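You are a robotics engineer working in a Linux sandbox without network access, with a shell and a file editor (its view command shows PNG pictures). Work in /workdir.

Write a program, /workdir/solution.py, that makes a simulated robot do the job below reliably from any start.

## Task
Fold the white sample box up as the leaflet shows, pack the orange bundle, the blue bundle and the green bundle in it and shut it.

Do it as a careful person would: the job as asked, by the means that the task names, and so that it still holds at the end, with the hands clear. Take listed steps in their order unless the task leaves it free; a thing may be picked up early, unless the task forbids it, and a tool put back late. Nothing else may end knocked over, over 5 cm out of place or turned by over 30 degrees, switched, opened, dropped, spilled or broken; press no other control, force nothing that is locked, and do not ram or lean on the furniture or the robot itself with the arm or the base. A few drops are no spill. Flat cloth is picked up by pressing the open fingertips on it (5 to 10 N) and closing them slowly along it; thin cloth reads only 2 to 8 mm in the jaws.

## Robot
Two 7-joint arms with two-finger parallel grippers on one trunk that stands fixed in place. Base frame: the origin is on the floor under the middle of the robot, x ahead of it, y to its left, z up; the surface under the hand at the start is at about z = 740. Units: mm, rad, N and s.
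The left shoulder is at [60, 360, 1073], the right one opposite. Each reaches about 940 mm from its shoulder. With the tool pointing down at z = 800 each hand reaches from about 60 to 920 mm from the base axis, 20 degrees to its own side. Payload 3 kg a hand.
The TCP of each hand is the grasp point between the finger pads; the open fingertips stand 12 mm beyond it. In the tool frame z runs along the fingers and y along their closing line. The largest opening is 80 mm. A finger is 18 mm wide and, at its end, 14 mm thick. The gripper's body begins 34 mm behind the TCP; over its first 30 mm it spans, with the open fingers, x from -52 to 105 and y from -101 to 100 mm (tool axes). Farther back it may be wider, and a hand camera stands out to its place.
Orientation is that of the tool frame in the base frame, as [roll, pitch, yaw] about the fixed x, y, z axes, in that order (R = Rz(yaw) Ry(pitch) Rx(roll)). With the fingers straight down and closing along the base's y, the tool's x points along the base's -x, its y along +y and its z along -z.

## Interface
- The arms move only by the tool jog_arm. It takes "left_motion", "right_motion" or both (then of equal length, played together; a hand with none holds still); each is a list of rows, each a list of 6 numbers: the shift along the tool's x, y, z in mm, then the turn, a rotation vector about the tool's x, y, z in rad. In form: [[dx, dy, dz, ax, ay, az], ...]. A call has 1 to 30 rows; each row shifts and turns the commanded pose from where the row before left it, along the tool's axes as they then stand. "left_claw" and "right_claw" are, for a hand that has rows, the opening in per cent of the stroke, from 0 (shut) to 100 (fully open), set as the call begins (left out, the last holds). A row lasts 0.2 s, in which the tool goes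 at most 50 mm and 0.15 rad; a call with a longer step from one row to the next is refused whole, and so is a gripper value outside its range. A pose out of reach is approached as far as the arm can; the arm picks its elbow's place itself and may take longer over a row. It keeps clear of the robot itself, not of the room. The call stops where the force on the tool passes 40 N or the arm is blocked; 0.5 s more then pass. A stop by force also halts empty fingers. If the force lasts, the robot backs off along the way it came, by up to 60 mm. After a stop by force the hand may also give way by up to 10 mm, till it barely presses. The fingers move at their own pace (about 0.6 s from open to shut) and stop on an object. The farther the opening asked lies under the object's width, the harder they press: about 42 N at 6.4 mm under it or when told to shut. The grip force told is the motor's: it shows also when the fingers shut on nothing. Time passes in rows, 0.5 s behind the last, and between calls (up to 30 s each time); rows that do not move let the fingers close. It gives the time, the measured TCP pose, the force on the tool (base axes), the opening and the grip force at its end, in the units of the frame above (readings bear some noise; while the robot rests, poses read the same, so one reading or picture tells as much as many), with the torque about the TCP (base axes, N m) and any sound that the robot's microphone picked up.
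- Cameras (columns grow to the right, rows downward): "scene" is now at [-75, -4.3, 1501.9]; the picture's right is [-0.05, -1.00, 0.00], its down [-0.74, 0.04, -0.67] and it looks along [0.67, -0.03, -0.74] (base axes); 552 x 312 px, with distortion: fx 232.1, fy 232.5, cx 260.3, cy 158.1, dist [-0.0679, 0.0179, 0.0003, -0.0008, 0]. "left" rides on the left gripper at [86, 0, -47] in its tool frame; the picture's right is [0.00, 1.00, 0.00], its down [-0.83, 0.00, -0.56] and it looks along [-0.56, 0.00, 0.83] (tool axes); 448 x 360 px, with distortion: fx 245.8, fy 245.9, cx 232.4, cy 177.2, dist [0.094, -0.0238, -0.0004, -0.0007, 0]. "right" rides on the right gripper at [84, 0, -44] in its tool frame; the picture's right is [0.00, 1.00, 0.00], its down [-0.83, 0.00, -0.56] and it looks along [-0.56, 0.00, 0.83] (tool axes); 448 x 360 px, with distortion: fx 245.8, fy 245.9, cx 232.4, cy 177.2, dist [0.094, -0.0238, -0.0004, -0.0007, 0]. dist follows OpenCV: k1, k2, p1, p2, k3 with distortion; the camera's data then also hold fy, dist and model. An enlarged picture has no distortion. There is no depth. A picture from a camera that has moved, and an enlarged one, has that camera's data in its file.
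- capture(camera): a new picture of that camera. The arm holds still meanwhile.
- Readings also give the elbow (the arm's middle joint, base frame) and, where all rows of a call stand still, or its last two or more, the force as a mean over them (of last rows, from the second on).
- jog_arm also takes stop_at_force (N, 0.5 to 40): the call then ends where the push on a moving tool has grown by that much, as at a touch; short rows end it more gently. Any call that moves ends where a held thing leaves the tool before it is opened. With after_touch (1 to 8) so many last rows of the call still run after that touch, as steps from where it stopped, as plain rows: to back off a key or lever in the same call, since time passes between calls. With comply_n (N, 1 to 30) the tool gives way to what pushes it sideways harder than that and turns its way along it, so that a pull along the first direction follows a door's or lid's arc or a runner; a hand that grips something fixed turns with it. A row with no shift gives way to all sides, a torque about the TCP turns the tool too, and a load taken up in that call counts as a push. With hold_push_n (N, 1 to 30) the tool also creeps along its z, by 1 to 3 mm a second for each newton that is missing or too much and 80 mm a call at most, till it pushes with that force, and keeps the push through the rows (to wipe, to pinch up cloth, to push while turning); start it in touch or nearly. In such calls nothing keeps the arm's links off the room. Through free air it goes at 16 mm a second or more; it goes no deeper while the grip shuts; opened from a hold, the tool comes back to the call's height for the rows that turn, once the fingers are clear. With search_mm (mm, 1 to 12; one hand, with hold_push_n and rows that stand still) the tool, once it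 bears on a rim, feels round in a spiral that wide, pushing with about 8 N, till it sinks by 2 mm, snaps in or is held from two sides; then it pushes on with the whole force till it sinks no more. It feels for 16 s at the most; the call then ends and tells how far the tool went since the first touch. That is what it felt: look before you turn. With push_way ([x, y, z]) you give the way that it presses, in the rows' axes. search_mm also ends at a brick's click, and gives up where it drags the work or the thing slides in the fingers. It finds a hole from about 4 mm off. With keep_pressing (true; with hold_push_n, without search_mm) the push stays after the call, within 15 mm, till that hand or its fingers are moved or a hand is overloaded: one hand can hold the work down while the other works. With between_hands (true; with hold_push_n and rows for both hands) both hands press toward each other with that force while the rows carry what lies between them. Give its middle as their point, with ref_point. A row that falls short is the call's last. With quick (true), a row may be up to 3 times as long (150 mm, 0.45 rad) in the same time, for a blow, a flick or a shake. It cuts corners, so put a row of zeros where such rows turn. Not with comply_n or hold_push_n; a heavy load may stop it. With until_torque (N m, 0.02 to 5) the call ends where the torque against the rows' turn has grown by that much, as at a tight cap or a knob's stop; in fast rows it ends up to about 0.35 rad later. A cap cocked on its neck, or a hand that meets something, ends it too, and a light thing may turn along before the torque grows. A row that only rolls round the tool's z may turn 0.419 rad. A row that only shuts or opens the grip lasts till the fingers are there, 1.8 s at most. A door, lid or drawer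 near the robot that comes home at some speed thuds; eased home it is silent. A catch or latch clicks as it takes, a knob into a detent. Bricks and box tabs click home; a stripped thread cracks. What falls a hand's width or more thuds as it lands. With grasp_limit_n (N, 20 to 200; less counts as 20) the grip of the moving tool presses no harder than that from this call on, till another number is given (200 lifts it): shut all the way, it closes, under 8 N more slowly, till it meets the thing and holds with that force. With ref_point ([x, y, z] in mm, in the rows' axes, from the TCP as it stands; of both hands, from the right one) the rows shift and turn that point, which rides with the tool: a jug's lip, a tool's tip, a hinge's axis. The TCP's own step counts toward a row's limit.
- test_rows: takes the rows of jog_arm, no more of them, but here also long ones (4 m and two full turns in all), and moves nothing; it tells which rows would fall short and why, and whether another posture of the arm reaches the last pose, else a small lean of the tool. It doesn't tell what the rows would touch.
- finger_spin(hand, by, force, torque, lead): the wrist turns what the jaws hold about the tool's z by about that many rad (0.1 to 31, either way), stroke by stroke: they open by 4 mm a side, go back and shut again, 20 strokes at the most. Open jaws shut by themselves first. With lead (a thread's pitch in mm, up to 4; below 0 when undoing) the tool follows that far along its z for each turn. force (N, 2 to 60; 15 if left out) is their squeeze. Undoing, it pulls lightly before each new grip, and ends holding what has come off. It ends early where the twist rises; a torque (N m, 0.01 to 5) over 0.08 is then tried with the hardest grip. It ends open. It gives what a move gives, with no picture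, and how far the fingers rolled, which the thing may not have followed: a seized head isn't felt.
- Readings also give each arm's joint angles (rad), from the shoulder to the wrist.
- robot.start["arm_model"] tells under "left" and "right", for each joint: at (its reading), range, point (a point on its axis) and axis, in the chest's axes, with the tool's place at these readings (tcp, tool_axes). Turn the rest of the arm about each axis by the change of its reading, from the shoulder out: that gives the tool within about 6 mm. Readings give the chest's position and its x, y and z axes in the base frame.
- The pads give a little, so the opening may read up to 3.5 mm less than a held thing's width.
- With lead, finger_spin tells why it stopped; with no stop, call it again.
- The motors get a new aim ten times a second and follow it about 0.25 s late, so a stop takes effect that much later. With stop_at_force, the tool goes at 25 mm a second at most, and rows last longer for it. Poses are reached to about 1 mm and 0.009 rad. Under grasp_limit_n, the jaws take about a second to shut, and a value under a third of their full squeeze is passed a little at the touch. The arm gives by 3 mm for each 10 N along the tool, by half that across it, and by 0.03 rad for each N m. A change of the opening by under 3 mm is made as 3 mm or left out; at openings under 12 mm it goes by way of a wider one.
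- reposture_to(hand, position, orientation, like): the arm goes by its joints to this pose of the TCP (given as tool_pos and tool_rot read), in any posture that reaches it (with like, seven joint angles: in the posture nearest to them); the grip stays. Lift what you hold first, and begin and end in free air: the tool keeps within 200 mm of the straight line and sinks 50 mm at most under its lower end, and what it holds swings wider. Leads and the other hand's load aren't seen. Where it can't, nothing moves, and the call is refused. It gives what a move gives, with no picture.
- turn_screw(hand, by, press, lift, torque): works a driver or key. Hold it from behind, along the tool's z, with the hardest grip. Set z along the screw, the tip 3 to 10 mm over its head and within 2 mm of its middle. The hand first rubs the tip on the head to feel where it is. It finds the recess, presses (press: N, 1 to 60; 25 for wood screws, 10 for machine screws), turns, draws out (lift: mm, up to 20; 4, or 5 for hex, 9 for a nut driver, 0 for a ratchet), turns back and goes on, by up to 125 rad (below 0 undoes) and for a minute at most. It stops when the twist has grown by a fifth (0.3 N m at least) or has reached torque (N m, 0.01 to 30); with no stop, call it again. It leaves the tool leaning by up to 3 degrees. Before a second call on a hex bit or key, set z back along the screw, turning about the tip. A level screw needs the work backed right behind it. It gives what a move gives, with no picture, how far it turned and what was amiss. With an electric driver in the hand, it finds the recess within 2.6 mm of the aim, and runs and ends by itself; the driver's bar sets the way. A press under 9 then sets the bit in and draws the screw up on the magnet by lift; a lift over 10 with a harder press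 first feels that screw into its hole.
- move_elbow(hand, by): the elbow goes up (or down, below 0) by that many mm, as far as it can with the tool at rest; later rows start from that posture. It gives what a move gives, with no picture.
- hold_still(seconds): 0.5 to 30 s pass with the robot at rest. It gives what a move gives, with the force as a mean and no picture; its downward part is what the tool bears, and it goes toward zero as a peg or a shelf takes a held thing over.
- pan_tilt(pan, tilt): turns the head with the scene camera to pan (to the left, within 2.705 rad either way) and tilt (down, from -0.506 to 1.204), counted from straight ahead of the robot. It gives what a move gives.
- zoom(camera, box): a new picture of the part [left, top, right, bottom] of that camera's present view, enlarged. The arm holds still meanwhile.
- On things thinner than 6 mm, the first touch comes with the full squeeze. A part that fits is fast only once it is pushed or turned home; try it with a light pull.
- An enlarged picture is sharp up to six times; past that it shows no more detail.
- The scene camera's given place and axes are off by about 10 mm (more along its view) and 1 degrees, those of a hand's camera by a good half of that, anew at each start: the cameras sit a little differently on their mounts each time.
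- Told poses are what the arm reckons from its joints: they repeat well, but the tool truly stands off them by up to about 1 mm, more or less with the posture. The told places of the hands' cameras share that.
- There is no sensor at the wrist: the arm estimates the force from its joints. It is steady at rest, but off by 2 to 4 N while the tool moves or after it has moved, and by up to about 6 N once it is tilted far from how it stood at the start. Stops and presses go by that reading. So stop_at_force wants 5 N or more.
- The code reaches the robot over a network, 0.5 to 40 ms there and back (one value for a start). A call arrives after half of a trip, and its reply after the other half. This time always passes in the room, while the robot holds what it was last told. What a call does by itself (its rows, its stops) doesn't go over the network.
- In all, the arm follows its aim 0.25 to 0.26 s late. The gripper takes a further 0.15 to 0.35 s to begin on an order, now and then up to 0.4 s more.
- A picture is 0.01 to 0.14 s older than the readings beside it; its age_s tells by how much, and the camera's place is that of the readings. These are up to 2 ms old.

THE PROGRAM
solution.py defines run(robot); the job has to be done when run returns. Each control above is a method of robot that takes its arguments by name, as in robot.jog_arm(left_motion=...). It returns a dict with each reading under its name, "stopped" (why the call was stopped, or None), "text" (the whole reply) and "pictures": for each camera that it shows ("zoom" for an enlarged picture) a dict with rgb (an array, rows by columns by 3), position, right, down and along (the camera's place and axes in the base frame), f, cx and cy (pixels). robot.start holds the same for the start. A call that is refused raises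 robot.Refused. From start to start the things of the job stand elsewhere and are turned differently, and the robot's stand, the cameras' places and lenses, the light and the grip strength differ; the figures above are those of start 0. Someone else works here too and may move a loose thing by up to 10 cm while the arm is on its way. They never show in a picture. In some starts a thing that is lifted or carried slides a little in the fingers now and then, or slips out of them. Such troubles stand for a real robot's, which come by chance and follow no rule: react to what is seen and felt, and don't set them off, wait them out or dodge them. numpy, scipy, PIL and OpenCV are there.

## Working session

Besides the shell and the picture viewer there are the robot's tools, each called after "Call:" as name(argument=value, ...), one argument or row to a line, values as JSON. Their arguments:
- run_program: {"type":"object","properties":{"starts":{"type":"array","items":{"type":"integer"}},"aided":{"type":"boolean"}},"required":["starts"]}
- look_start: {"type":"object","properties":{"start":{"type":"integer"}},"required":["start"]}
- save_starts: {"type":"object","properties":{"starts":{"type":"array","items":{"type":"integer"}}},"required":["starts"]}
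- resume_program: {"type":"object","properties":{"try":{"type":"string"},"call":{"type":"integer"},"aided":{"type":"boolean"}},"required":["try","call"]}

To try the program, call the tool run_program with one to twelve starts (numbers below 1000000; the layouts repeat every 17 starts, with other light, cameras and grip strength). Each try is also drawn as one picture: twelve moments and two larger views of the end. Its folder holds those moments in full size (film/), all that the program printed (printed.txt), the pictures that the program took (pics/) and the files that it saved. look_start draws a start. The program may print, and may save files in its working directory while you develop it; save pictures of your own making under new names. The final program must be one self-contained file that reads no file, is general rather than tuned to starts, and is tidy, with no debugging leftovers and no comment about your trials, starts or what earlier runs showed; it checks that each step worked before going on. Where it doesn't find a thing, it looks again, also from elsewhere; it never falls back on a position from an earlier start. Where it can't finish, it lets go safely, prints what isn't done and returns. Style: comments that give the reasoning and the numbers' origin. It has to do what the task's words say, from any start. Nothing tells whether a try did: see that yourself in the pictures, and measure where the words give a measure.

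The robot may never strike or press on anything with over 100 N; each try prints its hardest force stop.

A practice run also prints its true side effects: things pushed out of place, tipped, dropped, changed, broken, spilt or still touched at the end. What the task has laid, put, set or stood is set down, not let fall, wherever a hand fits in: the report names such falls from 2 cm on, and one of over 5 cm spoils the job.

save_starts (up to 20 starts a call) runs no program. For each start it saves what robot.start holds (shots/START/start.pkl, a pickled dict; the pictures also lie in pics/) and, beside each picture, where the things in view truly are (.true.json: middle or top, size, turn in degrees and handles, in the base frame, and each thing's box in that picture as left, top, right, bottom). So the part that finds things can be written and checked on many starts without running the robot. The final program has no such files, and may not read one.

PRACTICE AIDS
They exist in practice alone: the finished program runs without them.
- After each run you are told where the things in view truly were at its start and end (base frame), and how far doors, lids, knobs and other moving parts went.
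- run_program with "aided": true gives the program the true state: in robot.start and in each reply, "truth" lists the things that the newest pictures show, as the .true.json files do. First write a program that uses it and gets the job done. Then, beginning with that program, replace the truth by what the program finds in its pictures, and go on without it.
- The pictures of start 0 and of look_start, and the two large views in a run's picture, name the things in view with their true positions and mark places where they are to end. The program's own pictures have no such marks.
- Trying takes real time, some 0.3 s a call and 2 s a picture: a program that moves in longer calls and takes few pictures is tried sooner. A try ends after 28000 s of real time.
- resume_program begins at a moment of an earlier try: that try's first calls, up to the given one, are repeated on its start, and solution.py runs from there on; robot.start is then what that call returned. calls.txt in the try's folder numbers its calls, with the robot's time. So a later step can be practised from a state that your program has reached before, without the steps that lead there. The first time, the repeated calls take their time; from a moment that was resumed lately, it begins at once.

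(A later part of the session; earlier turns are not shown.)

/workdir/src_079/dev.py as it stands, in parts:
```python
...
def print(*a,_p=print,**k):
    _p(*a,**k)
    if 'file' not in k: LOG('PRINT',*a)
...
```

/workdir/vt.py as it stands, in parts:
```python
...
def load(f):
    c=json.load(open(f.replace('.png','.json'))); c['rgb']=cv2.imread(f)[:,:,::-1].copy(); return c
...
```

Call:
run_program(
  starts=[1010,1011,1012,1013,1014,1015,1016,1017,1018,1019],
)

```text
start 1010: the program ran to its end; ended at 658 s after 412 calls; force stops 0; side effects: none; picture: runs/079_start1010/film.png
truly, at the start (base frame, mm): white sample box middle [555.0, -131.0, 741.0], turned -82.0 degrees; orange bundle middle [649.0, 108.0, 748.0], turned -4.0 degrees; white sample box inside top [556.0, -130.0, 743.0], turned -82.0 degrees; blue bundle middle [706.0, -346.0, 748.0], turned -6.0 degrees; green bundle middle [559.0, 197.0, 748.0], turned -5.0 degrees; black thumb nut middle [670.0, 308.0, 747.0], turned -90.0 degrees; black thumb nut middle [740.0, 308.0, 747.0], turned -90.0 degrees; white sample box left lid wing middle [707.0, 34.0, 741.0], turned to 0.0 degrees (shut 90.0, open 0.0); black thumb nut middle [600.0, 308.0, 747.0], turned -90.0 degrees; white sample box left back ear middle [619.0, 33.0, 741.0], turned to 0.0 degrees (shut 90.0, open 0.0); clamp bar middle [670.0, 365.0, 744.0], turned 0.0 degrees; white sample box right front ear middle [490.0, -295.0, 741.0], turned to -0.0 degrees (shut 90.0, open 0.0); wire staple middle [550.0, -455.0, 757.0], turned -90.0 degrees; white sample box left side middle [533.0, 21.0, 741.0], turned to 0.0 degrees (shut 90.0, open 0.0); white sample box right side middle [577.0, -282.0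, 741.0], turned to 0.0 degrees (shut 90.0, open 0.0); wire staple middle [595.0, -455.0, 757.0], turned -90.0 degrees
truly, at the end (base frame, mm): white sample box middle [523.0, -62.0, 741.0], turned -88.0 degrees; orange bundle middle [527.0, -62.0, 751.0], turned -88.0 degrees; white sample box inside top [525.0, -62.0, 743.0], turned -88.0 degrees; blue bundle middle [526.0, -62.0, 767.0], turned 92.0 degrees; green bundle middle [526.0, -63.0, 783.0], turned -88.0 degrees; wire staple middle [550.0, -455.0, 757.0], turned -90.0 degrees; scrap tray middle [490.0, 410.0, 752.0], turned -90.0 degrees; wire staple middle [595.0, -455.0, 757.0], turned -90.0 degrees; wire staple middle [640.0, -455.0, 757.0], turned -90.0 degrees; black thumb nut middle [600.0, 308.0, 747.0], turned -90.0 degrees; clamp bar middle [670.0, 365.0, 744.0], turned 0.0 degrees; long squeegee middle [663.0, 540.0, 768.0], turned -90.0 degrees; black thumb nut middle [670.0, 308.0, 747.0], turned -90.0 degrees; white sample box right lid wing middle [532.0, -182.0, 776.0], turned to 96.3 degrees (shut 90.0, open 0.0); white sample box right side middle [528.0, -189.0, 768.0], turned to 90.1 degrees (shut 90.0, open 0.0); notched rail middle [520.0, -655.0, 753.0], turned -90.0 degrees
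truly, parts that move: white sample box left lid wing turns from 90 (shut) to 0 (open) degrees: 0 at the start, 0 to 161.9 on the way, 95.5 at the end; white sample box left back ear turns from 90 (shut) to 0 (open) degrees: 0 at the start, -58.6 to 147.8 on the way, 89.5 at the end; white sample box right front ear turns from 90 (shut) to 0 (open) degrees: -0 at the start, -60 to 147.6 on the way, 89.6 at the end; white sample box left side turns from 90 (shut) to 0 (open) degrees: 0 at the start, 0 to 154.8 on the way, 90.2 at the end; white sample box right side turns from 90 (shut) to 0 (open) degrees: 0 at the start, 0 to 155.2 on the way, 90.1 at the end; white sample box right back ear turns from 90 (shut) to 0 (open) degrees: 0 at the start, -60 to 148.3 on the way, 89.5 at the end; white sample box lid turns from 90 (shut) to 0 (open) degrees: -0 at the start, -0 to 91.9 on the way, 91.9 at the end; white sample box lid flap turns from 90 (shut) to 0 (open) degrees: -0 at the start, -0 to 103.1 on the way, 87.8 at the end
The box is folded, packed and shut.

start 1011: the program ran to its end; ended at 640 s after 408 calls; force stops 0; side effects: none; picture: runs/079_start1011/film.png
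truly, at the start (base frame, mm): white sample box middle [546.0, -51.0, 741.0], turned -97.0 degrees; orange bundle middle [668.0, 173.0, 748.0], turned -4.0 degrees; white sample box inside top [547.0, -51.0, 743.0], turned -97.0 degrees; blue bundle middle [583.0, -313.0, 748.0], turned -5.0 degrees; green bundle middle [594.0, 245.0, 748.0], turned -3.0 degrees; white sample box right back ear middle [613.0, -214.0, 741.0], turned to 0.0 degrees (shut 90.0, open 0.0); white sample box right side middle [526.0, -203.0, 741.0], turned to 0.0 degrees (shut 90.0, open 0.0); wire staple middle [595.0, -405.0, 757.0], turned -90.0 degrees; wire staple middle [640.0, -405.0, 757.0], turned -90.0 degrees; white sample box right lid wing middle [700.0, -213.0, 741.0], turned to 0.0 degrees (shut 90.0, open 0.0); wire staple middle [550.0, -405.0, 757.0], turned -90.0 degrees; white sample box left front ear middle [478.0, 112.0, 741.0], turned to -0.0 degrees (shut 90.0, open 0.0); white sample box right front ear middle [439.0, -192.0, 741.0], turned to -0.0 degrees (shut 90.0, open 0.0); black thumb nut middle [600.0, 358.0, 747.0], turned -90.0 degrees; white sample box left side middle [565.0, 101.0, 741.0], turned to 0.0 degrees (shut 90.0, open 0.0); white sample box back wall middle [633.0, -62.0, 741.0], turned to -0.0 degrees (shut 90.0, open 0.0)
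truly, at the end (base frame, mm): white sample box middle [526.0, -39.0, 741.0], turned -88.0 degrees; orange bundle middle [529.0, -40.0, 751.0], turned -88.0 degrees; white sample box inside top [528.0, -39.0, 743.0], turned -88.0 degrees; blue bundle middle [527.0, -39.0, 767.0], turned 92.0 degrees; green bundle middle [530.0, -39.0, 783.0], turned -88.0 degrees; wire staple middle [550.0, -405.0, 757.0], turned -90.0 degrees; wire staple middle [595.0, -405.0, 757.0], turned -90.0 degrees; scrap tray middle [490.0, 460.0, 752.0], turned -90.0 degrees; wire staple middle [640.0, -405.0, 757.0], turned -90.0 degrees; black thumb nut middle [600.0, 358.0, 747.0], turned -90.0 degrees; clamp bar middle [670.0, 415.0, 744.0], turned 0.0 degrees; black thumb nut middle [670.0, 358.0, 747.0], turned -90.0 degrees; notched rail middle [520.0, -605.0, 753.0], turned -90.0 degrees; long squeegee middle [663.0, 590.0, 768.0], turned -90.0 degrees; white sample box right side middle [531.0, -165.0, 768.0], turned to 90.6 degrees (shut 90.0, open 0.0); white sample box right lid wing middle [535.0, -159.0, 776.0], turned to 97.1 degrees (shut 90.0, open 0.0)
truly, parts that move: white sample box right back ear turns from 90 (shut) to 0 (open) degrees: 0 at the start, -62.4 to 148.4 on the way, 89.5 at the end; white sample box right side turns from 90 (shut) to 0 (open) degrees: 0 at the start, 0 to 155.9 on the way, 90.6 at the end; white sample box right lid wing turns from 90 (shut) to 0 (open) degrees: 0 at the start, 0 to 165 on the way, 97.1 at the end; white sample box left front ear turns from 90 (shut) to 0 (open) degrees: -0 at the start, -56.1 to 146.8 on the way, 89.6 at the end; white sample box right front ear turns from 90 (shut) to 0 (open) degrees: -0 at the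 start, -62.4 to 147.2 on the way, 89.6 at the end; white sample box left side turns from 90 (shut) to 0 (open) degrees: 0 at the start, 0 to 154 on the way, 90.4 at the end; white sample box back wall turns from 90 (shut) to 0 (open) degrees: -0 at the start, -0.3 to 90.5 on the way, 87.6 at the end; white sample box left lid wing turns from 90 (shut) to 0 (open) degrees: 0 at the start, 0 to 160.1 on the way, 94.5 at the end
The box is folded, packed and shut.

start 1012: the program ran to its end; ended at 643 s after 414 calls; force stops 0; side effects: none; picture: runs/079_start1012/film.png
truly, at the start (base frame, mm): white sample box middle [592.0, -15.0, 741.0], turned -81.0 degrees; orange bundle middle [609.0, 222.0, 748.0], turned 6.0 degrees; white sample box inside top [594.0, -15.0, 743.0], turned -81.0 degrees; blue bundle middle [688.0, -256.0, 748.0], turned 8.0 degrees; green bundle middle [676.0, 310.0, 748.0], turned -3.0 degrees; white sample box right side middle [615.0, -167.0, 741.0], turned to 0.0 degrees (shut 90.0, open 0.0); white sample box right back ear middle [702.0, -153.0, 741.0], turned to 0.0 degrees (shut 90.0, open 0.0); white sample box right front ear middle [529.0, -180.0, 741.0], turned to -0.0 degrees (shut 90.0, open 0.0); wire staple middle [645.0, -355.0, 757.0], turned -90.0 degrees; wire staple middle [600.0, -355.0, 757.0], turned -90.0 degrees; wire staple middle [690.0, -355.0, 757.0], turned -90.0 degrees; white sample box right lid wing middle [786.0, -129.0, 741.0], turned to 0.0 degrees (shut 90.0, open 0.0); black thumb nut middle [650.0, 408.0, 747.0], turned -90.0 degrees; white sample box left back ear middle [655.0, 149.0, 741.0], turned to 0.0 degrees (shut 90.0, open 0.0); white sample box back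 wall middle [679.0, -2.0, 741.0], turned to -0.0 degrees (shut 90.0, open 0.0); white sample box left side middle [569.0, 136.0, 741.0], turned to 0.0 degrees (shut 90.0, open 0.0)
truly, at the end (base frame, mm): white sample box middle [526.0, -13.0, 741.0], turned -90.0 degrees; orange bundle middle [530.0, -13.0, 751.0], turned -90.0 degrees; white sample box inside top [527.0, -13.0, 743.0], turned -90.0 degrees; blue bundle middle [528.0, -13.0, 767.0], turned 90.0 degrees; wire staple middle [600.0, -355.0, 757.0], turned -90.0 degrees; scrap tray middle [540.0, 510.0, 752.0], turned -90.0 degrees; wire staple middle [645.0, -355.0, 757.0], turned -90.0 degrees; notched rail middle [570.0, -555.0, 753.0], turned -90.0 degrees; black thumb nut middle [650.0, 408.0, 747.0], turned -90.0 degrees; wire staple middle [690.0, -355.0, 757.0], turned -90.0 degrees; clamp bar middle [720.0, 465.0, 744.0], turned 0.0 degrees; white sample box right side middle [526.0, -140.0, 768.0], turned to 90.6 degrees (shut 90.0, open 0.0); white sample box right lid wing middle [530.0, -133.0, 776.0], turned to 97.1 degrees (shut 90.0, open 0.0); white sample box left side middle [525.0, 113.0, 768.0], turned to 90.3 degrees (shut 90.0, open 0.0); white sample box left lid wing middle [529.0, 107.0, 776.0], turned to 95.9 degrees (shut 90.0, open 0.0); white sample box right front ear middle [467.0, -110.0, 768.0], turned to 89.6 degrees (shut 90.0, open 0.0)
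truly, parts that move: white sample box right side turns from 90 (shut) to 0 (open) degrees: 0 at the start, 0 to 153.4 on the way, 90.6 at the end; white sample box right back ear turns from 90 (shut) to 0 (open) degrees: 0 at the start, -53.8 to 149.5 on the way, 89.5 at the end; white sample box right front ear turns from 90 (shut) to 0 (open) degrees: -0 at the start, -53.8 to 146.7 on the way, 89.6 at the end; white sample box right lid wing turns from 90 (shut) to 0 (open) degrees: 0 at the start, 0 to 164.8 on the way, 97.1 at the end; white sample box left back ear turns from 90 (shut) to 0 (open) degrees: 0 at the start, -62.7 to 147.9 on the way, 89.5 at the end; white sample box back wall turns from 90 (shut) to 0 (open) degrees: -0 at the start, -0.3 to 90.5 on the way, 87.6 at the end; white sample box left side turns from 90 (shut) to 0 (open) degrees: 0 at the start, 0 to 156 on the way, 90.3 at the end; white sample box left lid wing turns from 90 (shut) to 0 (open) degrees: 0 at the start, 0 to 163 on the way, 95.9 at the end
While trying to pack the orange bundle: stopped in row 4 (left hand): the held thing left the tool; the commanded pose is now the measured one
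The box is folded, packed and shut.

start 1013: the program ran to its end; ended at 577 s after 384 calls; force stops 0; side effects: none; picture: runs/079_start1013/film.png
truly, at the start (base frame, mm): white sample box middle [591.0, 33.0, 741.0], turned -94.0 degrees; orange bundle middle [689.0, 269.0, 748.0], turned 0.0 degrees; white sample box inside top [592.0, 33.0, 743.0], turned -94.0 degrees; blue bundle middle [639.0, -231.0, 748.0], turned 1.0 degrees; green bundle middle [686.0, 350.0, 748.0], turned 8.0 degrees; black thumb nut middle [650.0, 458.0, 747.0], turned -90.0 degrees; white sample box left side middle [600.0, 186.0, 741.0], turned to 0.0 degrees (shut 90.0, open 0.0); white sample box right front ear middle [494.0, -114.0, 741.0], turned to -0.0 degrees (shut 90.0, open 0.0); white sample box left back ear middle [687.0, 181.0, 741.0], turned to 0.0 degrees (shut 90.0, open 0.0); black thumb nut middle [720.0, 458.0, 747.0], turned -90.0 degrees; white sample box right side middle [581.0, -120.0, 741.0], turned to 0.0 degrees (shut 90.0, open 0.0); white sample box left front ear middle [513.0, 191.0, 741.0], turned to -0.0 degrees (shut 90.0, open 0.0); black thumb nut middle [790.0, 458.0, 747.0], turned -90.0 degrees; wire staple middle [600.0, -305.0, 757.0], turned -90.0 degrees; white sample box left lid wing middle [773.0, 164.0, 741.0], turned to 0.0 degrees (shut 90.0, open 0.0); white sample box right back ear middle [669.0, -125.0, 741.0], turned to 0.0 degrees (shut 90.0, open 0.0)
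truly, at the end (base frame, mm): white sample box middle [526.0, 26.0, 742.0], turned -89.0 degrees; orange bundle middle [530.0, 25.0, 751.0], turned -89.0 degrees; white sample box inside top [528.0, 26.0, 743.0], turned -89.0 degrees; blue bundle middle [639.0, -231.0, 748.0], turned 1.0 degrees; green bundle middle [686.0, 350.0, 748.0], turned 8.0 degrees; notched rail middle [570.0, -505.0, 753.0], turned -90.0 degrees; wire staple middle [600.0, -305.0, 757.0], turned -90.0 degrees; scrap tray middle [540.0, 560.0, 752.0], turned -90.0 degrees; black thumb nut middle [650.0, 458.0, 747.0], turned -90.0 degrees; wire staple middle [645.0, -305.0, 757.0], turned -90.0 degrees; wire staple middle [690.0, -305.0, 757.0], turned -90.0 degrees; black thumb nut middle [720.0, 458.0, 747.0], turned -90.0 degrees; clamp bar middle [720.0, 515.0, 744.0], turned 0.0 degrees; white sample box left side middle [525.0, 152.0, 768.0], turned to 90.7 degrees (shut 90.0, open 0.0); white sample box left front ear middle [467.0, 121.0, 768.0], turned to 89.6 degrees (shut 90.0, open 0.0); black thumb nut middle [790.0, 458.0, 747.0], turned -90.0 degrees
truly, parts that move: white sample box left side turns from 90 (shut) to 0 (open) degrees: 0 at the start, 0 to 155.6 on the way, 90.7 at the end; white sample box right front ear turns from 90 (shut) to 0 (open) degrees: -0 at the start, -56.5 to 146.6 on the way, 89.6 at the end; white sample box left back ear turns from 90 (shut) to 0 (open) degrees: 0 at the start, -61.2 to 147.8 on the way, 85.5 at the end; white sample box right side turns from 90 (shut) to 0 (open) degrees: 0 at the start, 0 to 154.1 on the way, 90.7 at the end; white sample box left front ear turns from 90 (shut) to 0 (open) degrees: -0 at the start, -61.3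 to 148 on the way, 89.6 at the end; white sample box left lid wing turns from 90 (shut) to 0 (open) degrees: 0 at the start, 0 to 164.6 on the way, 98 at the end; white sample box right back ear turns from 90 (shut) to 0 (open) degrees: 0 at the start, -56.4 to 148.5 on the way, 84.8 at the end; white sample box lid turns from 90 (shut) to 0 (open) degrees: -0 at the start, -0.1 to -0 on the way, -0.1 at the end
While trying to pack the blue bundle: the fingers met something on the way down to the blue bundle
While trying to pack the blue bundle: the fingers met something on the way down to the blue bundle
While trying to pack the blue bundle: the fingers met something on the way down to the blue bundle
While trying to pack the blue bundle: the fingers met something on the way down to the blue bundle
While trying to pack the blue bundle: the fingers met something on the way down to the blue bundle
Stopped: could not pack the blue bundle. Not done: pack the bundles; shut the lid.

start 1014: the program ran to its end; ended at 645 s after 407 calls; force stops 0; side effects: none; picture: runs/079_start1014/film.png
truly, at the start (base frame, mm): white sample box middle [585.0, -101.0, 741.0], turned -97.0 degrees; orange bundle middle [681.0, 113.0, 748.0], turned 3.0 degrees; white sample box inside top [587.0, -101.0, 743.0], turned -97.0 degrees; blue bundle middle [565.0, -352.0, 748.0], turned 10.0 degrees; green bundle middle [667.0, 214.0, 748.0], turned -2.0 degrees; white sample box right front ear middle [480.0, -242.0, 741.0], turned to -0.0 degrees (shut 90.0, open 0.0); black thumb nut middle [600.0, 308.0, 747.0], turned -90.0 degrees; white sample box right side middle [567.0, -253.0, 741.0], turned to 0.0 degrees (shut 90.0, open 0.0); black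 thumb nut middle [670.0, 308.0, 747.0], turned -90.0 degrees; wire staple middle [550.0, -455.0, 757.0], turned -90.0 degrees; white sample box left front ear middle [517.0, 62.0, 741.0], turned to -0.0 degrees (shut 90.0, open 0.0); white sample box left side middle [604.0, 51.0, 741.0], turned to 0.0 degrees (shut 90.0, open 0.0); wire staple middle [595.0, -455.0, 757.0], turned -90.0 degrees; white sample box right back ear middle [654.0, -263.0, 741.0], turned to 0.0 degrees (shut 90.0, open 0.0); clamp bar middle [670.0, 365.0, 744.0], turned 0.0 degrees; black thumb nut middle [740.0, 308.0, 747.0], turned -90.0 degrees
truly, at the end (base frame, mm): white sample box middle [526.0, -41.0, 741.0], turned -89.0 degrees; orange bundle middle [527.0, -40.0, 751.0], turned -89.0 degrees; white sample box inside top [527.0, -41.0, 743.0], turned -89.0 degrees; blue bundle middle [527.0, -41.0, 767.0], turned 91.0 degrees; green bundle middle [528.0, -41.0, 783.0], turned -89.0 degrees; wire staple middle [550.0, -455.0, 757.0], turned -90.0 degrees; scrap tray middle [490.0, 410.0, 752.0], turned -90.0 degrees; wire staple middle [595.0, -455.0, 757.0], turned -90.0 degrees; wire staple middle [640.0, -455.0, 757.0], turned -90.0 degrees; black thumb nut middle [600.0, 308.0, 747.0], turned -90.0 degrees; clamp bar middle [670.0, 365.0, 744.0], turned 0.0 degrees; long squeegee middle [663.0, 540.0, 768.0], turned -90.0 degrees; black thumb nut middle [670.0, 308.0, 747.0], turned -90.0 degrees; notched rail middle [520.0, -655.0, 753.0], turned -90.0 degrees; white sample box right side middle [529.0, -167.0, 768.0], turned to 90.3 degrees (shut 90.0, open 0.0); white sample box right lid wing middle [532.0, -160.0, 776.0], turned to 96.3 degrees (shut 90.0, open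 0.0)
truly, parts that move: white sample box right front ear turns from 90 (shut) to 0 (open) degrees: -0 at the start, -58.7 to 147.6 on the way, 89.6 at the end; white sample box right side turns from 90 (shut) to 0 (open) degrees: 0 at the start, 0 to 154.8 on the way, 90.3 at the end; white sample box left front ear turns from 90 (shut) to 0 (open) degrees: -0 at the start, -62.8 to 146.7 on the way, 89.6 at the end; white sample box left side turns from 90 (shut) to 0 (open) degrees: 0 at the start, 0 to 156.1 on the way, 90.4 at the end; white sample box right back ear turns from 90 (shut) to 0 (open) degrees: 0 at the start, -58.6 to 148.8 on the way, 89.5 at the end; white sample box left back ear turns from 90 (shut) to 0 (open) degrees: 0 at the start, -62.8 to 148.9 on the way, 89.5 at the end; white sample box left lid wing turns from 90 (shut) to 0 (open) degrees: 0 at the start, 0 to 160.8 on the way, 95.2 at the end; white sample box back wall turns from 90 (shut) to 0 (open) degrees: -0 at the start, -1.3 to 90.5 on the way, 87.6 at the end
The box is folded, packed and shut.

start 1015: the program ran to its end; ended at 628 s after 397 calls; force stops 0; side effects: none; picture: runs/079_start1015/film.png
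truly, at the start (base frame, mm): white sample box middle [590.0, 48.0, 741.0], turned -95.0 degrees; orange bundle middle [677.0, 274.0, 748.0], turned -2.0 degrees; white sample box inside top [592.0, 47.0, 743.0], turned -95.0 degrees; blue bundle middle [630.0, -202.0, 748.0], turned -171.0 degrees; green bundle middle [700.0, 357.0, 748.0], turned -1.0 degrees; black thumb nut middle [650.0, 458.0, 747.0], turned -90.0 degrees; white sample box right side middle [578.0, -105.0, 741.0], turned to 0.0 degrees (shut 90.0, open 0.0); white sample box right back ear middle [665.0, -112.0, 741.0], turned to 0.0 degrees (shut 90.0, open 0.0); black thumb nut middle [720.0, 458.0, 747.0], turned -90.0 degrees; white sample box left side middle [603.0, 200.0, 741.0], turned to 0.0 degrees (shut 90.0, open 0.0); white sample box left front ear middle [515.0, 207.0, 741.0], turned to -0.0 degrees (shut 90.0, open 0.0); wire staple middle [600.0, -305.0, 757.0], turned -90.0 degrees; white sample box right front ear middle [491.0, -98.0, 741.0], turned to -0.0 degrees (shut 90.0, open 0.0); wire staple middle [645.0, -305.0, 757.0], turned -90.0 degrees; scrap tray middle [540.0, 560.0, 752.0], turned -90.0 degrees; wire staple middle [690.0, -305.0, 757.0], turned -90.0 degrees
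truly, at the end (base frame, mm): white sample box middle [523.0, 42.0, 741.0], turned -93.0 degrees; orange bundle middle [523.0, 41.0, 751.0], turned -92.0 degrees; white sample box inside top [525.0, 42.0, 743.0], turned -93.0 degrees; blue bundle middle [522.0, 41.0, 767.0], turned -92.0 degrees; notched rail middle [570.0, -505.0, 753.0], turned -90.0 degrees; wire staple middle [600.0, -305.0, 757.0], turned -90.0 degrees; scrap tray middle [540.0, 560.0, 752.0], turned -90.0 degrees; black thumb nut middle [650.0, 458.0, 747.0], turned -90.0 degrees; wire staple middle [645.0, -305.0, 757.0], turned -90.0 degrees; wire staple middle [690.0, -305.0, 757.0], turned -90.0 degrees; black thumb nut middle [720.0, 458.0, 747.0], turned -90.0 degrees; white sample box left side middle [530.0, 168.0, 768.0], turned to 90.6 degrees (shut 90.0, open 0.0); white sample box left lid wing middle [534.0, 161.0, 776.0], turned to 96.4 degrees (shut 90.0, open 0.0); clamp bar middle [720.0, 515.0, 744.0], turned 0.0 degrees; white sample box left back ear middle [587.0, 135.0, 768.0], turned to 89.5 degrees (shut 90.0, open 0.0); black thumb nut middle [790.0, 458.0, 747.0], turned -90.0 degrees
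truly, parts that move: white sample box right side turns from 90 (shut) to 0 (open) degrees: 0 at the start, 0 to 154.1 on the way, 90.4 at the end; white sample box right back ear turns from 90 (shut) to 0 (open) degrees: 0 at the start, -56.1 to 149.2 on the way, 89.5 at the end; white sample box left side turns from 90 (shut) to 0 (open) degrees: 0 at the start, 0 to 155.6 on the way, 90.6 at the end; white sample box left front ear turns from 90 (shut) to 0 (open) degrees: -0 at the start, -61.4 to 146.3 on the way, 89.6 at the end; white sample box right front ear turns from 90 (shut) to 0 (open) degrees: -0 at the start, -56.2 to 147.7 on the way, 89.6 at the end; white sample box left lid wing turns from 90 (shut) to 0 (open) degrees: 0 at the start, 0 to 164.6 on the way, 96.4 at the end; white sample box left back ear turns from 90 (shut) to 0 (open) degrees: 0 at the start, -61.3 to 149.1 on the way, 89.5 at the end; white sample box back wall turns from 90 (shut) to 0 (open) degrees: -0 at the start, -0.9 to 90.5 on the way, 87.6 at the end
The box is folded, packed and shut.

start 1016: the program ran to its end; ended at 705 s after 449 calls; force stops 1, the hardest at 44 N; side effects: none; picture: runs/079_start1016/film.png
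truly, at the start (base frame, mm): white sample box middle [607.0, 37.0, 741.0], turned -95.0 degrees; orange bundle middle [793.0, 286.0, 748.0], turned -1.0 degrees; white sample box inside top [609.0, 37.0, 743.0], turned -95.0 degrees; blue bundle middle [622.0, -198.0, 748.0], turned 7.0 degrees; green bundle middle [679.0, 354.0, 748.0], turned 0.0 degrees; white sample box right front ear middle [506.0, -107.0, 741.0], turned to -0.0 degrees (shut 90.0, open 0.0); white sample box right side middle [593.0, -115.0, 741.0], turned to 0.0 degrees (shut 90.0, open 0.0); wire staple middle [600.0, -305.0, 757.0], turned -90.0 degrees; black thumb nut middle [650.0, 458.0, 747.0], turned -90.0 degrees; wire staple middle [645.0, -305.0, 757.0], turned -90.0 degrees; white sample box left front ear middle [534.0, 198.0, 741.0], turned to -0.0 degrees (shut 90.0, open 0.0); white sample box right back ear middle [680.0, -123.0, 741.0], turned to 0.0 degrees (shut 90.0, open 0.0); wire staple middle [690.0, -305.0, 757.0], turned -90.0 degrees; white sample box left side middle [622.0, 190.0, 741.0], turned to 0.0 degrees (shut 90.0, open 0.0); scrap tray middle [540.0, 560.0, 752.0], turned -90.0 degrees; black thumb nut middle [720.0, 458.0, 747.0], turned -90.0 degrees
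truly, at the end (base frame, mm): white sample box middle [527.0, 42.0, 741.0], turned -90.0 degrees; orange bundle middle [530.0, 43.0, 751.0], turned -90.0 degrees; white sample box inside top [529.0, 42.0, 743.0], turned -90.0 degrees; blue bundle middle [529.0, 42.0, 767.0], turned 90.0 degrees; notched rail middle [570.0, -505.0, 753.0], turned -90.0 degrees; wire staple middle [600.0, -305.0, 757.0], turned -90.0 degrees; scrap tray middle [540.0, 560.0, 752.0], turned -90.0 degrees; black thumb nut middle [650.0, 458.0, 747.0], turned -90.0 degrees; wire staple middle [645.0, -305.0, 757.0], turned -90.0 degrees; wire staple middle [690.0, -305.0, 757.0], turned -90.0 degrees; black thumb nut middle [720.0, 458.0, 747.0], turned -90.0 degrees; white sample box left lid wing middle [531.0, 163.0, 776.0], turned to 94.5 degrees (shut 90.0, open 0.0); white sample box left side middle [527.0, 169.0, 768.0], turned to 90.0 degrees (shut 90.0, open 0.0); clamp bar middle [720.0, 515.0, 744.0], turned 0.0 degrees; white sample box left back ear middle [586.0, 139.0, 768.0], turned to 89.5 degrees (shut 90.0, open 0.0); white sample box right side middle [527.0, -84.0, 768.0], turned to 90.1 degrees (shut 90.0, open 0.0)
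truly, parts that move: white sample box right front ear turns from 90 (shut) to 0 (open) degrees: -0 at the start, -58.8 to 145.6 on the way, 89.6 at the end; white sample box right side turns from 90 (shut) to 0 (open) degrees: 0 at the start, 0 to 154.8 on the way, 90.1 at the end; white sample box left front ear turns from 90 (shut) to 0 (open) degrees: -0 at the start, -52 to 145.6 on the way, 89.6 at the end; white sample box right back ear turns from 90 (shut) to 0 (open) degrees: 0 at the start, -58.8 to 148.3 on the way, 89.5 at the end; white sample box left side turns from 90 (shut) to 0 (open) degrees: 0 at the start, 0 to 152.8 on the way, 90 at the end; white sample box left back ear turns from 90 (shut) to 0 (open) degrees: 0 at the start, -51.9 to 149 on the way, 89.5 at the end; white sample box left lid wing turns from 90 (shut) to 0 (open) degrees: 0 at the start, 0 to 160.8 on the way, 94.5 at the end; white sample box back wall turns from 90 (shut) to 0 (open) degrees: -0 at the start, -1.2 to 90.5 on the way, 87.6 at the end
While trying to lock the front wall: stopped in row 8 (right hand): the force on the tool passed its limit at 44 N (the readings are from after the stop); the commanded pose is now the measured one
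While trying to pack the orange bundle: stopped in row 2 (left hand): the held thing left the tool; the commanded pose is now the measured one
The box is folded, packed and shut.

start 1017: the program ran to its end; ended at 640 s after 406 calls; force stops 0; side effects: none; picture: runs/079_start1017/film.png
truly, at the start (base frame, mm): white sample box middle [584.0, -86.0, 741.0], turned -84.0 degrees; orange bundle middle [545.0, 133.0, 748.0], turned 0.0 degrees; white sample box inside top [586.0, -86.0, 743.0], turned -84.0 degrees; blue bundle middle [591.0, -361.0, 748.0], turned 179.0 degrees; green bundle middle [574.0, 207.0, 748.0], turned 4.0 degrees; black thumb nut middle [600.0, 308.0, 747.0], turned -90.0 degrees; black thumb nut middle [670.0, 308.0, 747.0], turned -90.0 degrees; black thumb nut middle [740.0, 308.0, 747.0], turned -90.0 degrees; white sample box left back ear middle [654.0, 76.0, 741.0], turned to 0.0 degrees (shut 90.0, open 0.0); clamp bar middle [670.0, 365.0, 744.0], turned 0.0 degrees; white sample box left side middle [567.0, 66.0, 741.0], turned to 0.0 degrees (shut 90.0, open 0.0); white sample box left lid wing middle [741.0, 74.0, 741.0], turned to 0.0 degrees (shut 90.0, open 0.0); white sample box right side middle [601.0, -238.0, 741.0], turned to 0.0 degrees (shut 90.0, open 0.0); white sample box right front ear middle [514.0, -248.0, 741.0], turned to -0.0 degrees (shut 90.0, open 0.0); wire staple middle [595.0, -455.0, 757.0], turned -90.0 degrees; wire staple middle [550.0, -455.0, 757.0], turned -90.0 degrees
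truly, at the end (base frame, mm): white sample box middle [525.0, -39.0, 741.0], turned -89.0 degrees; orange bundle middle [528.0, -39.0, 751.0], turned -89.0 degrees; white sample box inside top [527.0, -39.0, 743.0], turned -89.0 degrees; blue bundle middle [529.0, -39.0, 767.0], turned -89.0 degrees; green bundle middle [527.0, -39.0, 783.0], turned -88.0 degrees; wire staple middle [550.0, -455.0, 757.0], turned -90.0 degrees; scrap tray middle [490.0, 410.0, 752.0], turned -90.0 degrees; wire staple middle [595.0, -455.0, 757.0], turned -90.0 degrees; wire staple middle [640.0, -455.0, 757.0], turned -90.0 degrees; black thumb nut middle [600.0, 308.0, 747.0], turned -90.0 degrees; clamp bar middle [670.0, 365.0, 744.0], turned 0.0 degrees; long squeegee middle [663.0, 540.0, 768.0], turned -90.0 degrees; black thumb nut middle [670.0, 308.0, 747.0], turned -90.0 degrees; notched rail middle [520.0, -655.0, 753.0], turned -90.0 degrees; white sample box right lid wing middle [532.0, -159.0, 776.0], turned to 95.9 degrees (shut 90.0, open 0.0); white sample box right side middle [528.0, -166.0, 768.0], turned to 90.5 degrees (shut 90.0, open 0.0)
truly, parts that move: white sample box left back ear turns from 90 (shut) to 0 (open) degrees: 0 at the start, -60.7 to 149.4 on the way, 89.5 at the end; white sample box left side turns from 90 (shut) to 0 (open) degrees: 0 at the start, 0 to 155.4 on the way, 90 at the end; white sample box left lid wing turns from 90 (shut) to 0 (open) degrees: 0 at the start, 0 to 161.8 on the way, 95.6 at the end; white sample box right side turns from 90 (shut) to 0 (open) degrees: 0 at the start, 0 to 154.5 on the way, 90.5 at the end; white sample box right front ear turns from 90 (shut) to 0 (open) degrees: -0 at the start, -57.6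 to 145.9 on the way, 89.6 at the end; white sample box lid turns from 90 (shut) to 0 (open) degrees: -0 at the start, -0 to 91.7 on the way, 91.7 at the end; white sample box back wall turns from 90 (shut) to 0 (open) degrees: -0 at the start, -0.2 to 90.5 on the way, 87.6 at the end; white sample box lid flap turns from 90 (shut) to 0 (open) degrees: -0 at the start, -0 to 105.3 on the way, 87.9 at the end
The box is folded, packed and shut.

start 1018: the program ran to its end; ended at 707 s after 464 calls; force stops 0; side effects: none; picture: runs/079_start1018/film.png
truly, at the start (base frame, mm): white sample box middle [591.0, -148.0, 741.0], turned -83.0 degrees; orange bundle middle [624.0, 118.0, 748.0], turned 5.0 degrees; white sample box inside top [593.0, -148.0, 743.0], turned -83.0 degrees; blue bundle middle [582.0, -363.0, 748.0], turned -2.0 degrees; green bundle middle [611.0, 210.0, 748.0], turned -1.0 degrees; white sample box right front ear middle [523.0, -311.0, 741.0], turned to -0.0 degrees (shut 90.0, open 0.0); white sample box left front ear middle [486.0, -7.0, 741.0], turned to -0.0 degrees (shut 90.0, open 0.0); white sample box left side middle [573.0, 4.0, 741.0], turned to 0.0 degrees (shut 90.0, open 0.0); white sample box wall top middle [474.0, -162.0, 741.0], turned to -0.0 degrees (shut 90.0, open 0.0); white sample box inner wall middle [445.0, -166.0, 741.0], turned to -0.0 degrees (shut 90.0, open 0.0); white sample box front wall middle [504.0, -159.0, 741.0], turned to -0.0 degrees (shut 90.0, open 0.0); white sample box right side middle [610.0, -300.0, 741.0], turned to 0.0 degrees (shut 90.0, open 0.0); white sample box left back ear middle [660.0, 14.0, 741.0], turned to 0.0 degrees (shut 90.0, open 0.0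); wire staple middle [550.0, -455.0, 757.0], turned -90.0 degrees; black thumb nut middle [600.0, 308.0, 747.0], turned -90.0 degrees; wire staple middle [595.0, -455.0, 757.0], turned -90.0 degrees
truly, at the end (base frame, mm): white sample box middle [525.0, -39.0, 741.0], turned -89.0 degrees; orange bundle middle [527.0, -40.0, 751.0], turned -89.0 degrees; white sample box inside top [526.0, -39.0, 743.0], turned -89.0 degrees; blue bundle middle [526.0, -40.0, 767.0], turned 91.0 degrees; green bundle middle [528.0, -40.0, 783.0], turned -88.0 degrees; wire staple middle [550.0, -455.0, 757.0], turned -90.0 degrees; scrap tray middle [490.0, 410.0, 752.0], turned -90.0 degrees; wire staple middle [595.0, -455.0, 757.0], turned -90.0 degrees; wire staple middle [640.0, -455.0, 757.0], turned -90.0 degrees; black thumb nut middle [600.0, 308.0, 747.0], turned -90.0 degrees; clamp bar middle [670.0, 365.0, 744.0], turned 0.0 degrees; long squeegee middle [663.0, 540.0, 768.0], turned -90.0 degrees; black thumb nut middle [670.0, 308.0, 747.0], turned -90.0 degrees; notched rail middle [520.0, -655.0, 753.0], turned -90.0 degrees; white sample box right lid wing middle [532.0, -159.0, 776.0], turned to 97.1 degrees (shut 90.0, open 0.0); white sample box right side middle [528.0, -166.0, 768.0], turned to 90.1 degrees (shut 90.0, open 0.0)
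truly, parts that move: white sample box right front ear turns from 90 (shut) to 0 (open) degrees: -0 at the start, -58.2 to 146 on the way, 89.6 at the end; white sample box left front ear turns from 90 (shut) to 0 (open) degrees: -0 at the start, -58.7 to 147.8 on the way, 89.6 at the end; white sample box left side turns from 90 (shut) to 0 (open) degrees: 0 at the start, 0 to 154.8 on the way, 89.9 at the end; white sample box wall top turns from 90 (shut) to 0 (open) degrees: -0 at the start, -0 to 97.4 on the way, 80.9 at the end; white sample box inner wall turns from 90 (shut) to 0 (open) degrees: -0 at the start, -0 to 110.3 on the way, 98.2 at the end; white sample box front wall turns from 90 (shut) to 0 (open) degrees: -0 at the start, -0 to 90.9 on the way, 89.5 at the end; white sample box right side turns from 90 (shut) to 0 (open) degrees: 0 at the start, 0 to 154.7 on the way, 90.1 at the end; white sample box left back ear turns from 90 (shut) to 0 (open) degrees: 0 at the start, -58.7 to 148.6 on the way, 89.5 at the end
While trying to pack the orange bundle: stopped in row 4 (left hand): the held thing left the tool; the commanded pose is now the measured one
The box is folded, packed and shut.

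start 1019: the program ran to its end; ended at 629 s after 399 calls; force stops 0; side effects: none; picture: runs/079_start1019/film.png
truly, at the start (base frame, mm): white sample box middle [604.0, -26.0, 741.0], turned -87.0 degrees; orange bundle middle [708.0, 248.0, 748.0], turned 4.0 degrees; white sample box inside top [606.0, -26.0, 743.0], turned -87.0 degrees; blue bundle middle [695.0, -241.0, 748.0], turned 177.0 degrees; green bundle middle [599.0, 324.0, 748.0], turned -4.0 degrees; black thumb nut middle [650.0, 408.0, 747.0], turned -90.0 degrees; white sample box right side middle [613.0, -179.0, 741.0], turned to 0.0 degrees (shut 90.0, open 0.0); wire staple middle [600.0, -355.0, 757.0], turned -90.0 degrees; wire staple middle [645.0, -355.0, 757.0], turned -90.0 degrees; white sample box right front ear middle [526.0, -184.0, 741.0], turned to -0.0 degrees (shut 90.0, open 0.0); black thumb nut middle [720.0, 408.0, 747.0], turned -90.0 degrees; wire staple middle [690.0, -355.0, 757.0], turned -90.0 degrees; white sample box right back ear middle [700.0, -174.0, 741.0], turned to 0.0 degrees (shut 90.0, open 0.0); scrap tray middle [540.0, 510.0, 752.0], turned -90.0 degrees; clamp bar middle [720.0, 465.0, 744.0], turned 0.0 degrees; black thumb nut middle [790.0, 408.0, 747.0], turned -90.0 degrees
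truly, at the end (base frame, mm): white sample box middle [526.0, 8.0, 741.0], turned -92.0 degrees; orange bundle middle [529.0, 7.0, 751.0], turned -92.0 degrees; white sample box inside top [527.0, 8.0, 743.0], turned -92.0 degrees; blue bundle middle [528.0, 7.0, 767.0], turned -92.0 degrees; wire staple middle [600.0, -355.0, 757.0], turned -90.0 degrees; scrap tray middle [540.0, 510.0, 752.0], turned -90.0 degrees; wire staple middle [645.0, -355.0, 757.0], turned -90.0 degrees; notched rail middle [570.0, -555.0, 753.0], turned -90.0 degrees; black thumb nut middle [650.0, 408.0, 747.0], turned -90.0 degrees; wire staple middle [690.0, -355.0, 757.0], turned -90.0 degrees; black thumb nut middle [720.0, 408.0, 747.0], turned -90.0 degrees; clamp bar middle [720.0, 465.0, 744.0], turned 0.0 degrees; white sample box left side middle [529.0, 134.0, 768.0], turned to 90.4 degrees (shut 90.0, open 0.0); white sample box left lid wing middle [533.0, 128.0, 775.0], turned to 94.4 degrees (shut 90.0, open 0.0); white sample box right side middle [522.0, -118.0, 768.0], turned to 90.6 degrees (shut 90.0, open 0.0); white sample box right lid wing middle [526.0, -112.0, 775.0], turned to 95.2 degrees (shut 90.0, open 0.0)
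truly, parts that move: white sample box right side turns from 90 (shut) to 0 (open) degrees: 0 at the start, 0 to 153.9 on the way, 90.6 at the end; white sample box right front ear turns from 90 (shut) to 0 (open) degrees: -0 at the start, -55.7 to 147.4 on the way, 89.6 at the end; white sample box right back ear turns from 90 (shut) to 0 (open) degrees: 0 at the start, -55.6 to 150.3 on the way, 89.5 at the end; white sample box left lid wing turns from 90 (shut) to 0 (open) degrees: 0 at the start, 0 to 160.6 on the way, 94.4 at the end; white sample box left back ear turns from 90 (shut) to 0 (open) degrees: 0 at the start, -62.6 to 148.4 on the way, 89.5 at the end; white sample box left side turns from 90 (shut) to 0 (open) degrees: 0 at the start, 0 to 156 on the way, 90.4 at the end; white sample box lid turns from 90 (shut) to 0 (open) degrees: -0 at the start, -0 to 92.2 on the way, 92.2 at the end; white sample box back wall turns from 90 (shut) to 0 (open) degrees: -0 at the start, -1.2 to 90.5 on the way, 87.6 at the end
The box is folded, packed and shut.
```

```bash
cd /workdir; ls runs/079_start1013; tail -50 runs/079_start1013/calls.txt | cut -c1-200 | head -30; ls runs/079_start1013/pics | tail -30
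```

```text
calls.txt
film
film.png
pics
printed.txt
solution.py
335 528.0 s jog_arm
336 529.3 s jog_arm
337 530.4 s jog_arm
338 533.3 s jog_arm
339 533.3 s zoom
340 533.4 s zoom
341 533.5 s zoom
342 534.3 s jog_arm
343 534.3 s zoom
344 534.6 s zoom
345 535.1 s zoom
346 535.2 s zoom
347 538.8 s jog_arm
348 540.4 s jog_arm
349 542.1 s jog_arm
350 543.4 s jog_arm
351 544.5 s jog_arm
352 547.4 s jog_arm
353 547.5 s zoom
354 547.5 s zoom
355 547.6 s zoom
356 548.5 s jog_arm
357 548.5 s zoom
358 548.9 s zoom
359 549.4 s zoom
360 549.5 s zoom
361 552.9 s jog_arm
362 554.6 s jog_arm
363 556.5 s jog_arm
364 557.8 s jog_arm
399_zoom.json
399_zoom.png
401_zoom.json
401_zoom.png
402_zoom.json
402_zoom.png
403_zoom.json
403_zoom.png
404_zoom.json
404_zoom.png
411_zoom.json
411_zoom.png
412_zoom.json
412_zoom.png
413_zoom.json
413_zoom.png
415_zoom.json
415_zoom.png
416_zoom.json
416_zoom.png
417_zoom.json
417_zoom.png
418_zoom.json
418_zoom.png
426_zoom.json
426_zoom.png
427_zoom.json
427_zoom.png
428_zoom.json
428_zoom.png
```

View /workdir/runs/079_start1013/film.png

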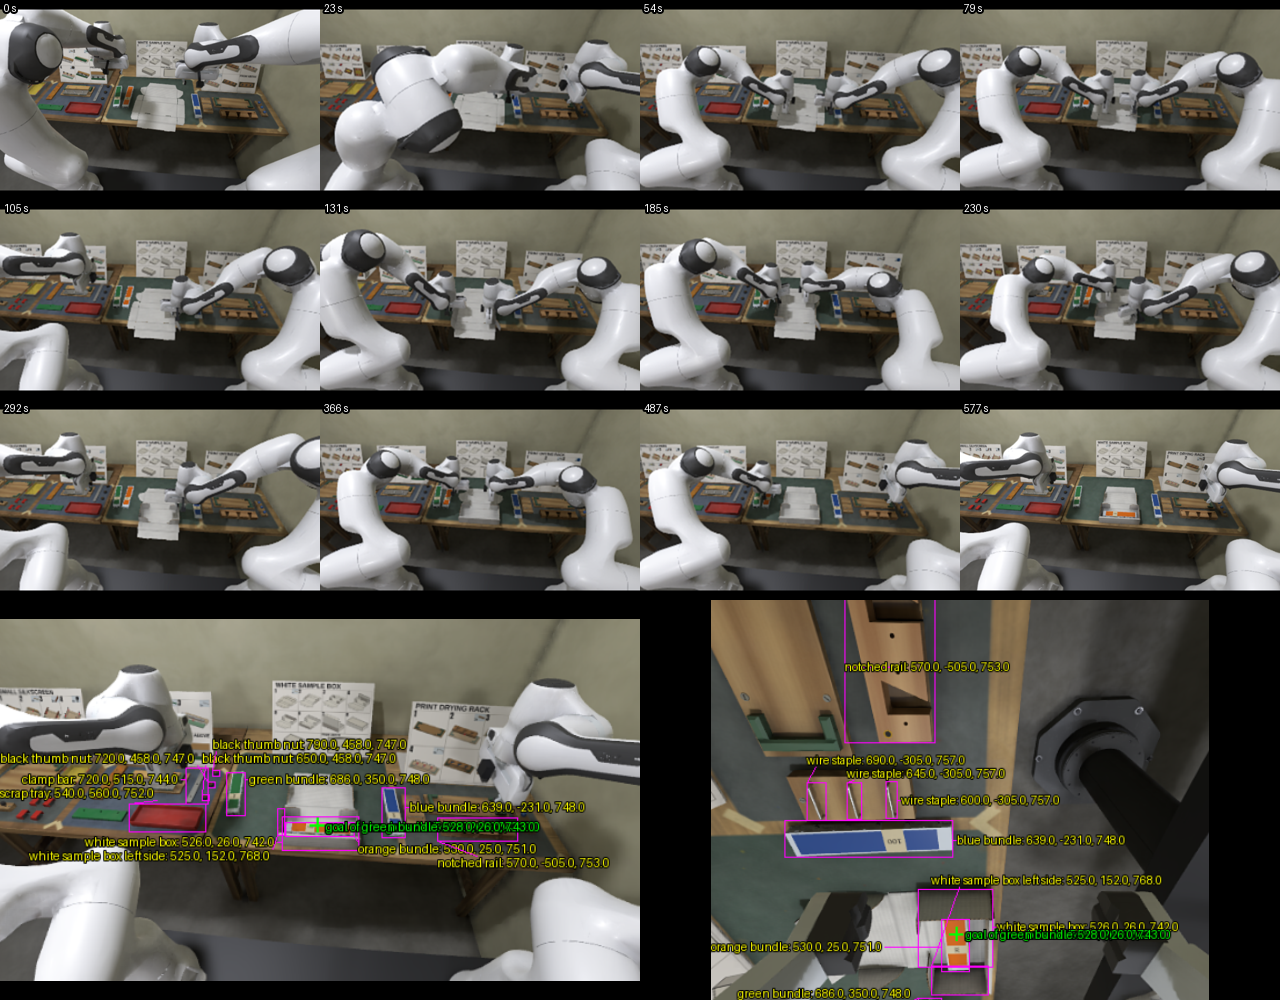

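```bash
cd /workdir && cat vt.py | head -40; ls runs/079_start1013/pics | grep -v zoom | grep png; ls shots | head -50; python3 - <<'E'
import json
for s in range(17):
    import glob
    f=glob.glob(f'shots/{s}/pics/*scene.true.json')
    if not f: continue
    d=json.load(open(f[0]))
    d=d if isinstance(d,list) else d.get('things',d)
    print(s,[(t['name'][:6],[round(x) for x in t.get('middle',t.get('top'))[:2]],round(t.get('turn',t.get('turned',0)) or 0)) for t in d if 'bundle' in t['name'] or 'staple' in t['name'] or 'thumb' in t['name']][:9])
E
```

```text
import os,json,glob,time,pickle,sys,re
for p in ('p1','p2'): exec(open(f'src/{p}.py').read())
np.set_printoptions(precision=2,suppress=True,linewidth=200)
def load(f):
    c=json.load(open(f.replace('.png','.json'))); c['rgb']=cv2.imread(f)[:,:,::-1].copy(); return c
def truth(i):
    T={}
    for f in glob.glob(f"shots/{i if os.path.isdir(f'shots/{i}') else i%17}/pics/*.true.json"):
        d=json.load(open(f)); d=d if isinstance(d,list) else d.get('things',d)
        for t in d: T[t['name']]=t
    return T
def tpose(t,a=0): return vec(*t['centre'][:2],t['yaw']+a)
def draw(view,edges,k=3,col=(255,0,0),im=None):
    if im is None: im=cv2.resize(view.rgb.astype(np.uint8),None,fx=k,fy=k,interpolation=cv2.INTER_CUBIC)
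    for p in view.project(edges[:,0]): cv2.circle(im,tuple(np.round((p+.5)*k-.5).astype(int)),1,col,-1)
    return im
def save(im,f='v/a.png'): cv2.imwrite(f,np.ascontiguousarray(im[:,:,::-1]))
def states(run):
    out=[]
    with open(f'runs/{run}/states.pkl','rb') as f:
        while True:
            try: out.append(pickle.load(f))
            except EOFError: return out
KEY={'RF':('ear',-1,-1),'RB':('ear',-1,1),'LF':('ear',1,-1),'LB':('ear',1,1),'RS':('side',-1),'LS':('side',1),'FW':'front wall','WT':'wall top','IW':'inner wall','BW':'back wall','LID':'lid','TK':'tuck','RW':('wing',-1),'LW':('wing',1)}
def tfolds(s): return {KEY[k]:v for k,v in s['T'].items() if k in KEY}
def sview(s): return View(s['pic'],s['fix'][s['cam']])
def grid(ims,cols,f='v/a.png',scale=1):
    h=max(i.shape[0] for i in ims); w=max(i.shape[1] for i in ims); rows=(len(ims)+cols-1)//cols; o=np.zeros((rows*h,cols*w,3),np.uint8)
    for k,i in enumerate(ims): o[k//cols*h:k//cols*h+i.shape[0],k%cols*w:k%cols*w+i.shape[1]]=i
    save(cv2.resize(o,None,fx=scale,fy=scale,interpolation=cv2.INTER_AREA if scale<1 else cv2.INTER_CUBIC),f)
000_left.png
000_right.png
000_scene.png
005_scene.png
007_left.png
010_left.png
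012_left.png
015_left.png
020_right.png
022_right.png
025_right.png
027_right.png
0
1
10
11
12
13
14
15
16
18
19
2
20
21
22
23
24
25
26
27
28
29
3
30
31
32
33
34
36
4
5
53
6
7
70
8
9Traceback (most recent call last):
  File "<stdin>", line 8, in <module>
TypeError: 'NoneType' object is not subscriptable
```

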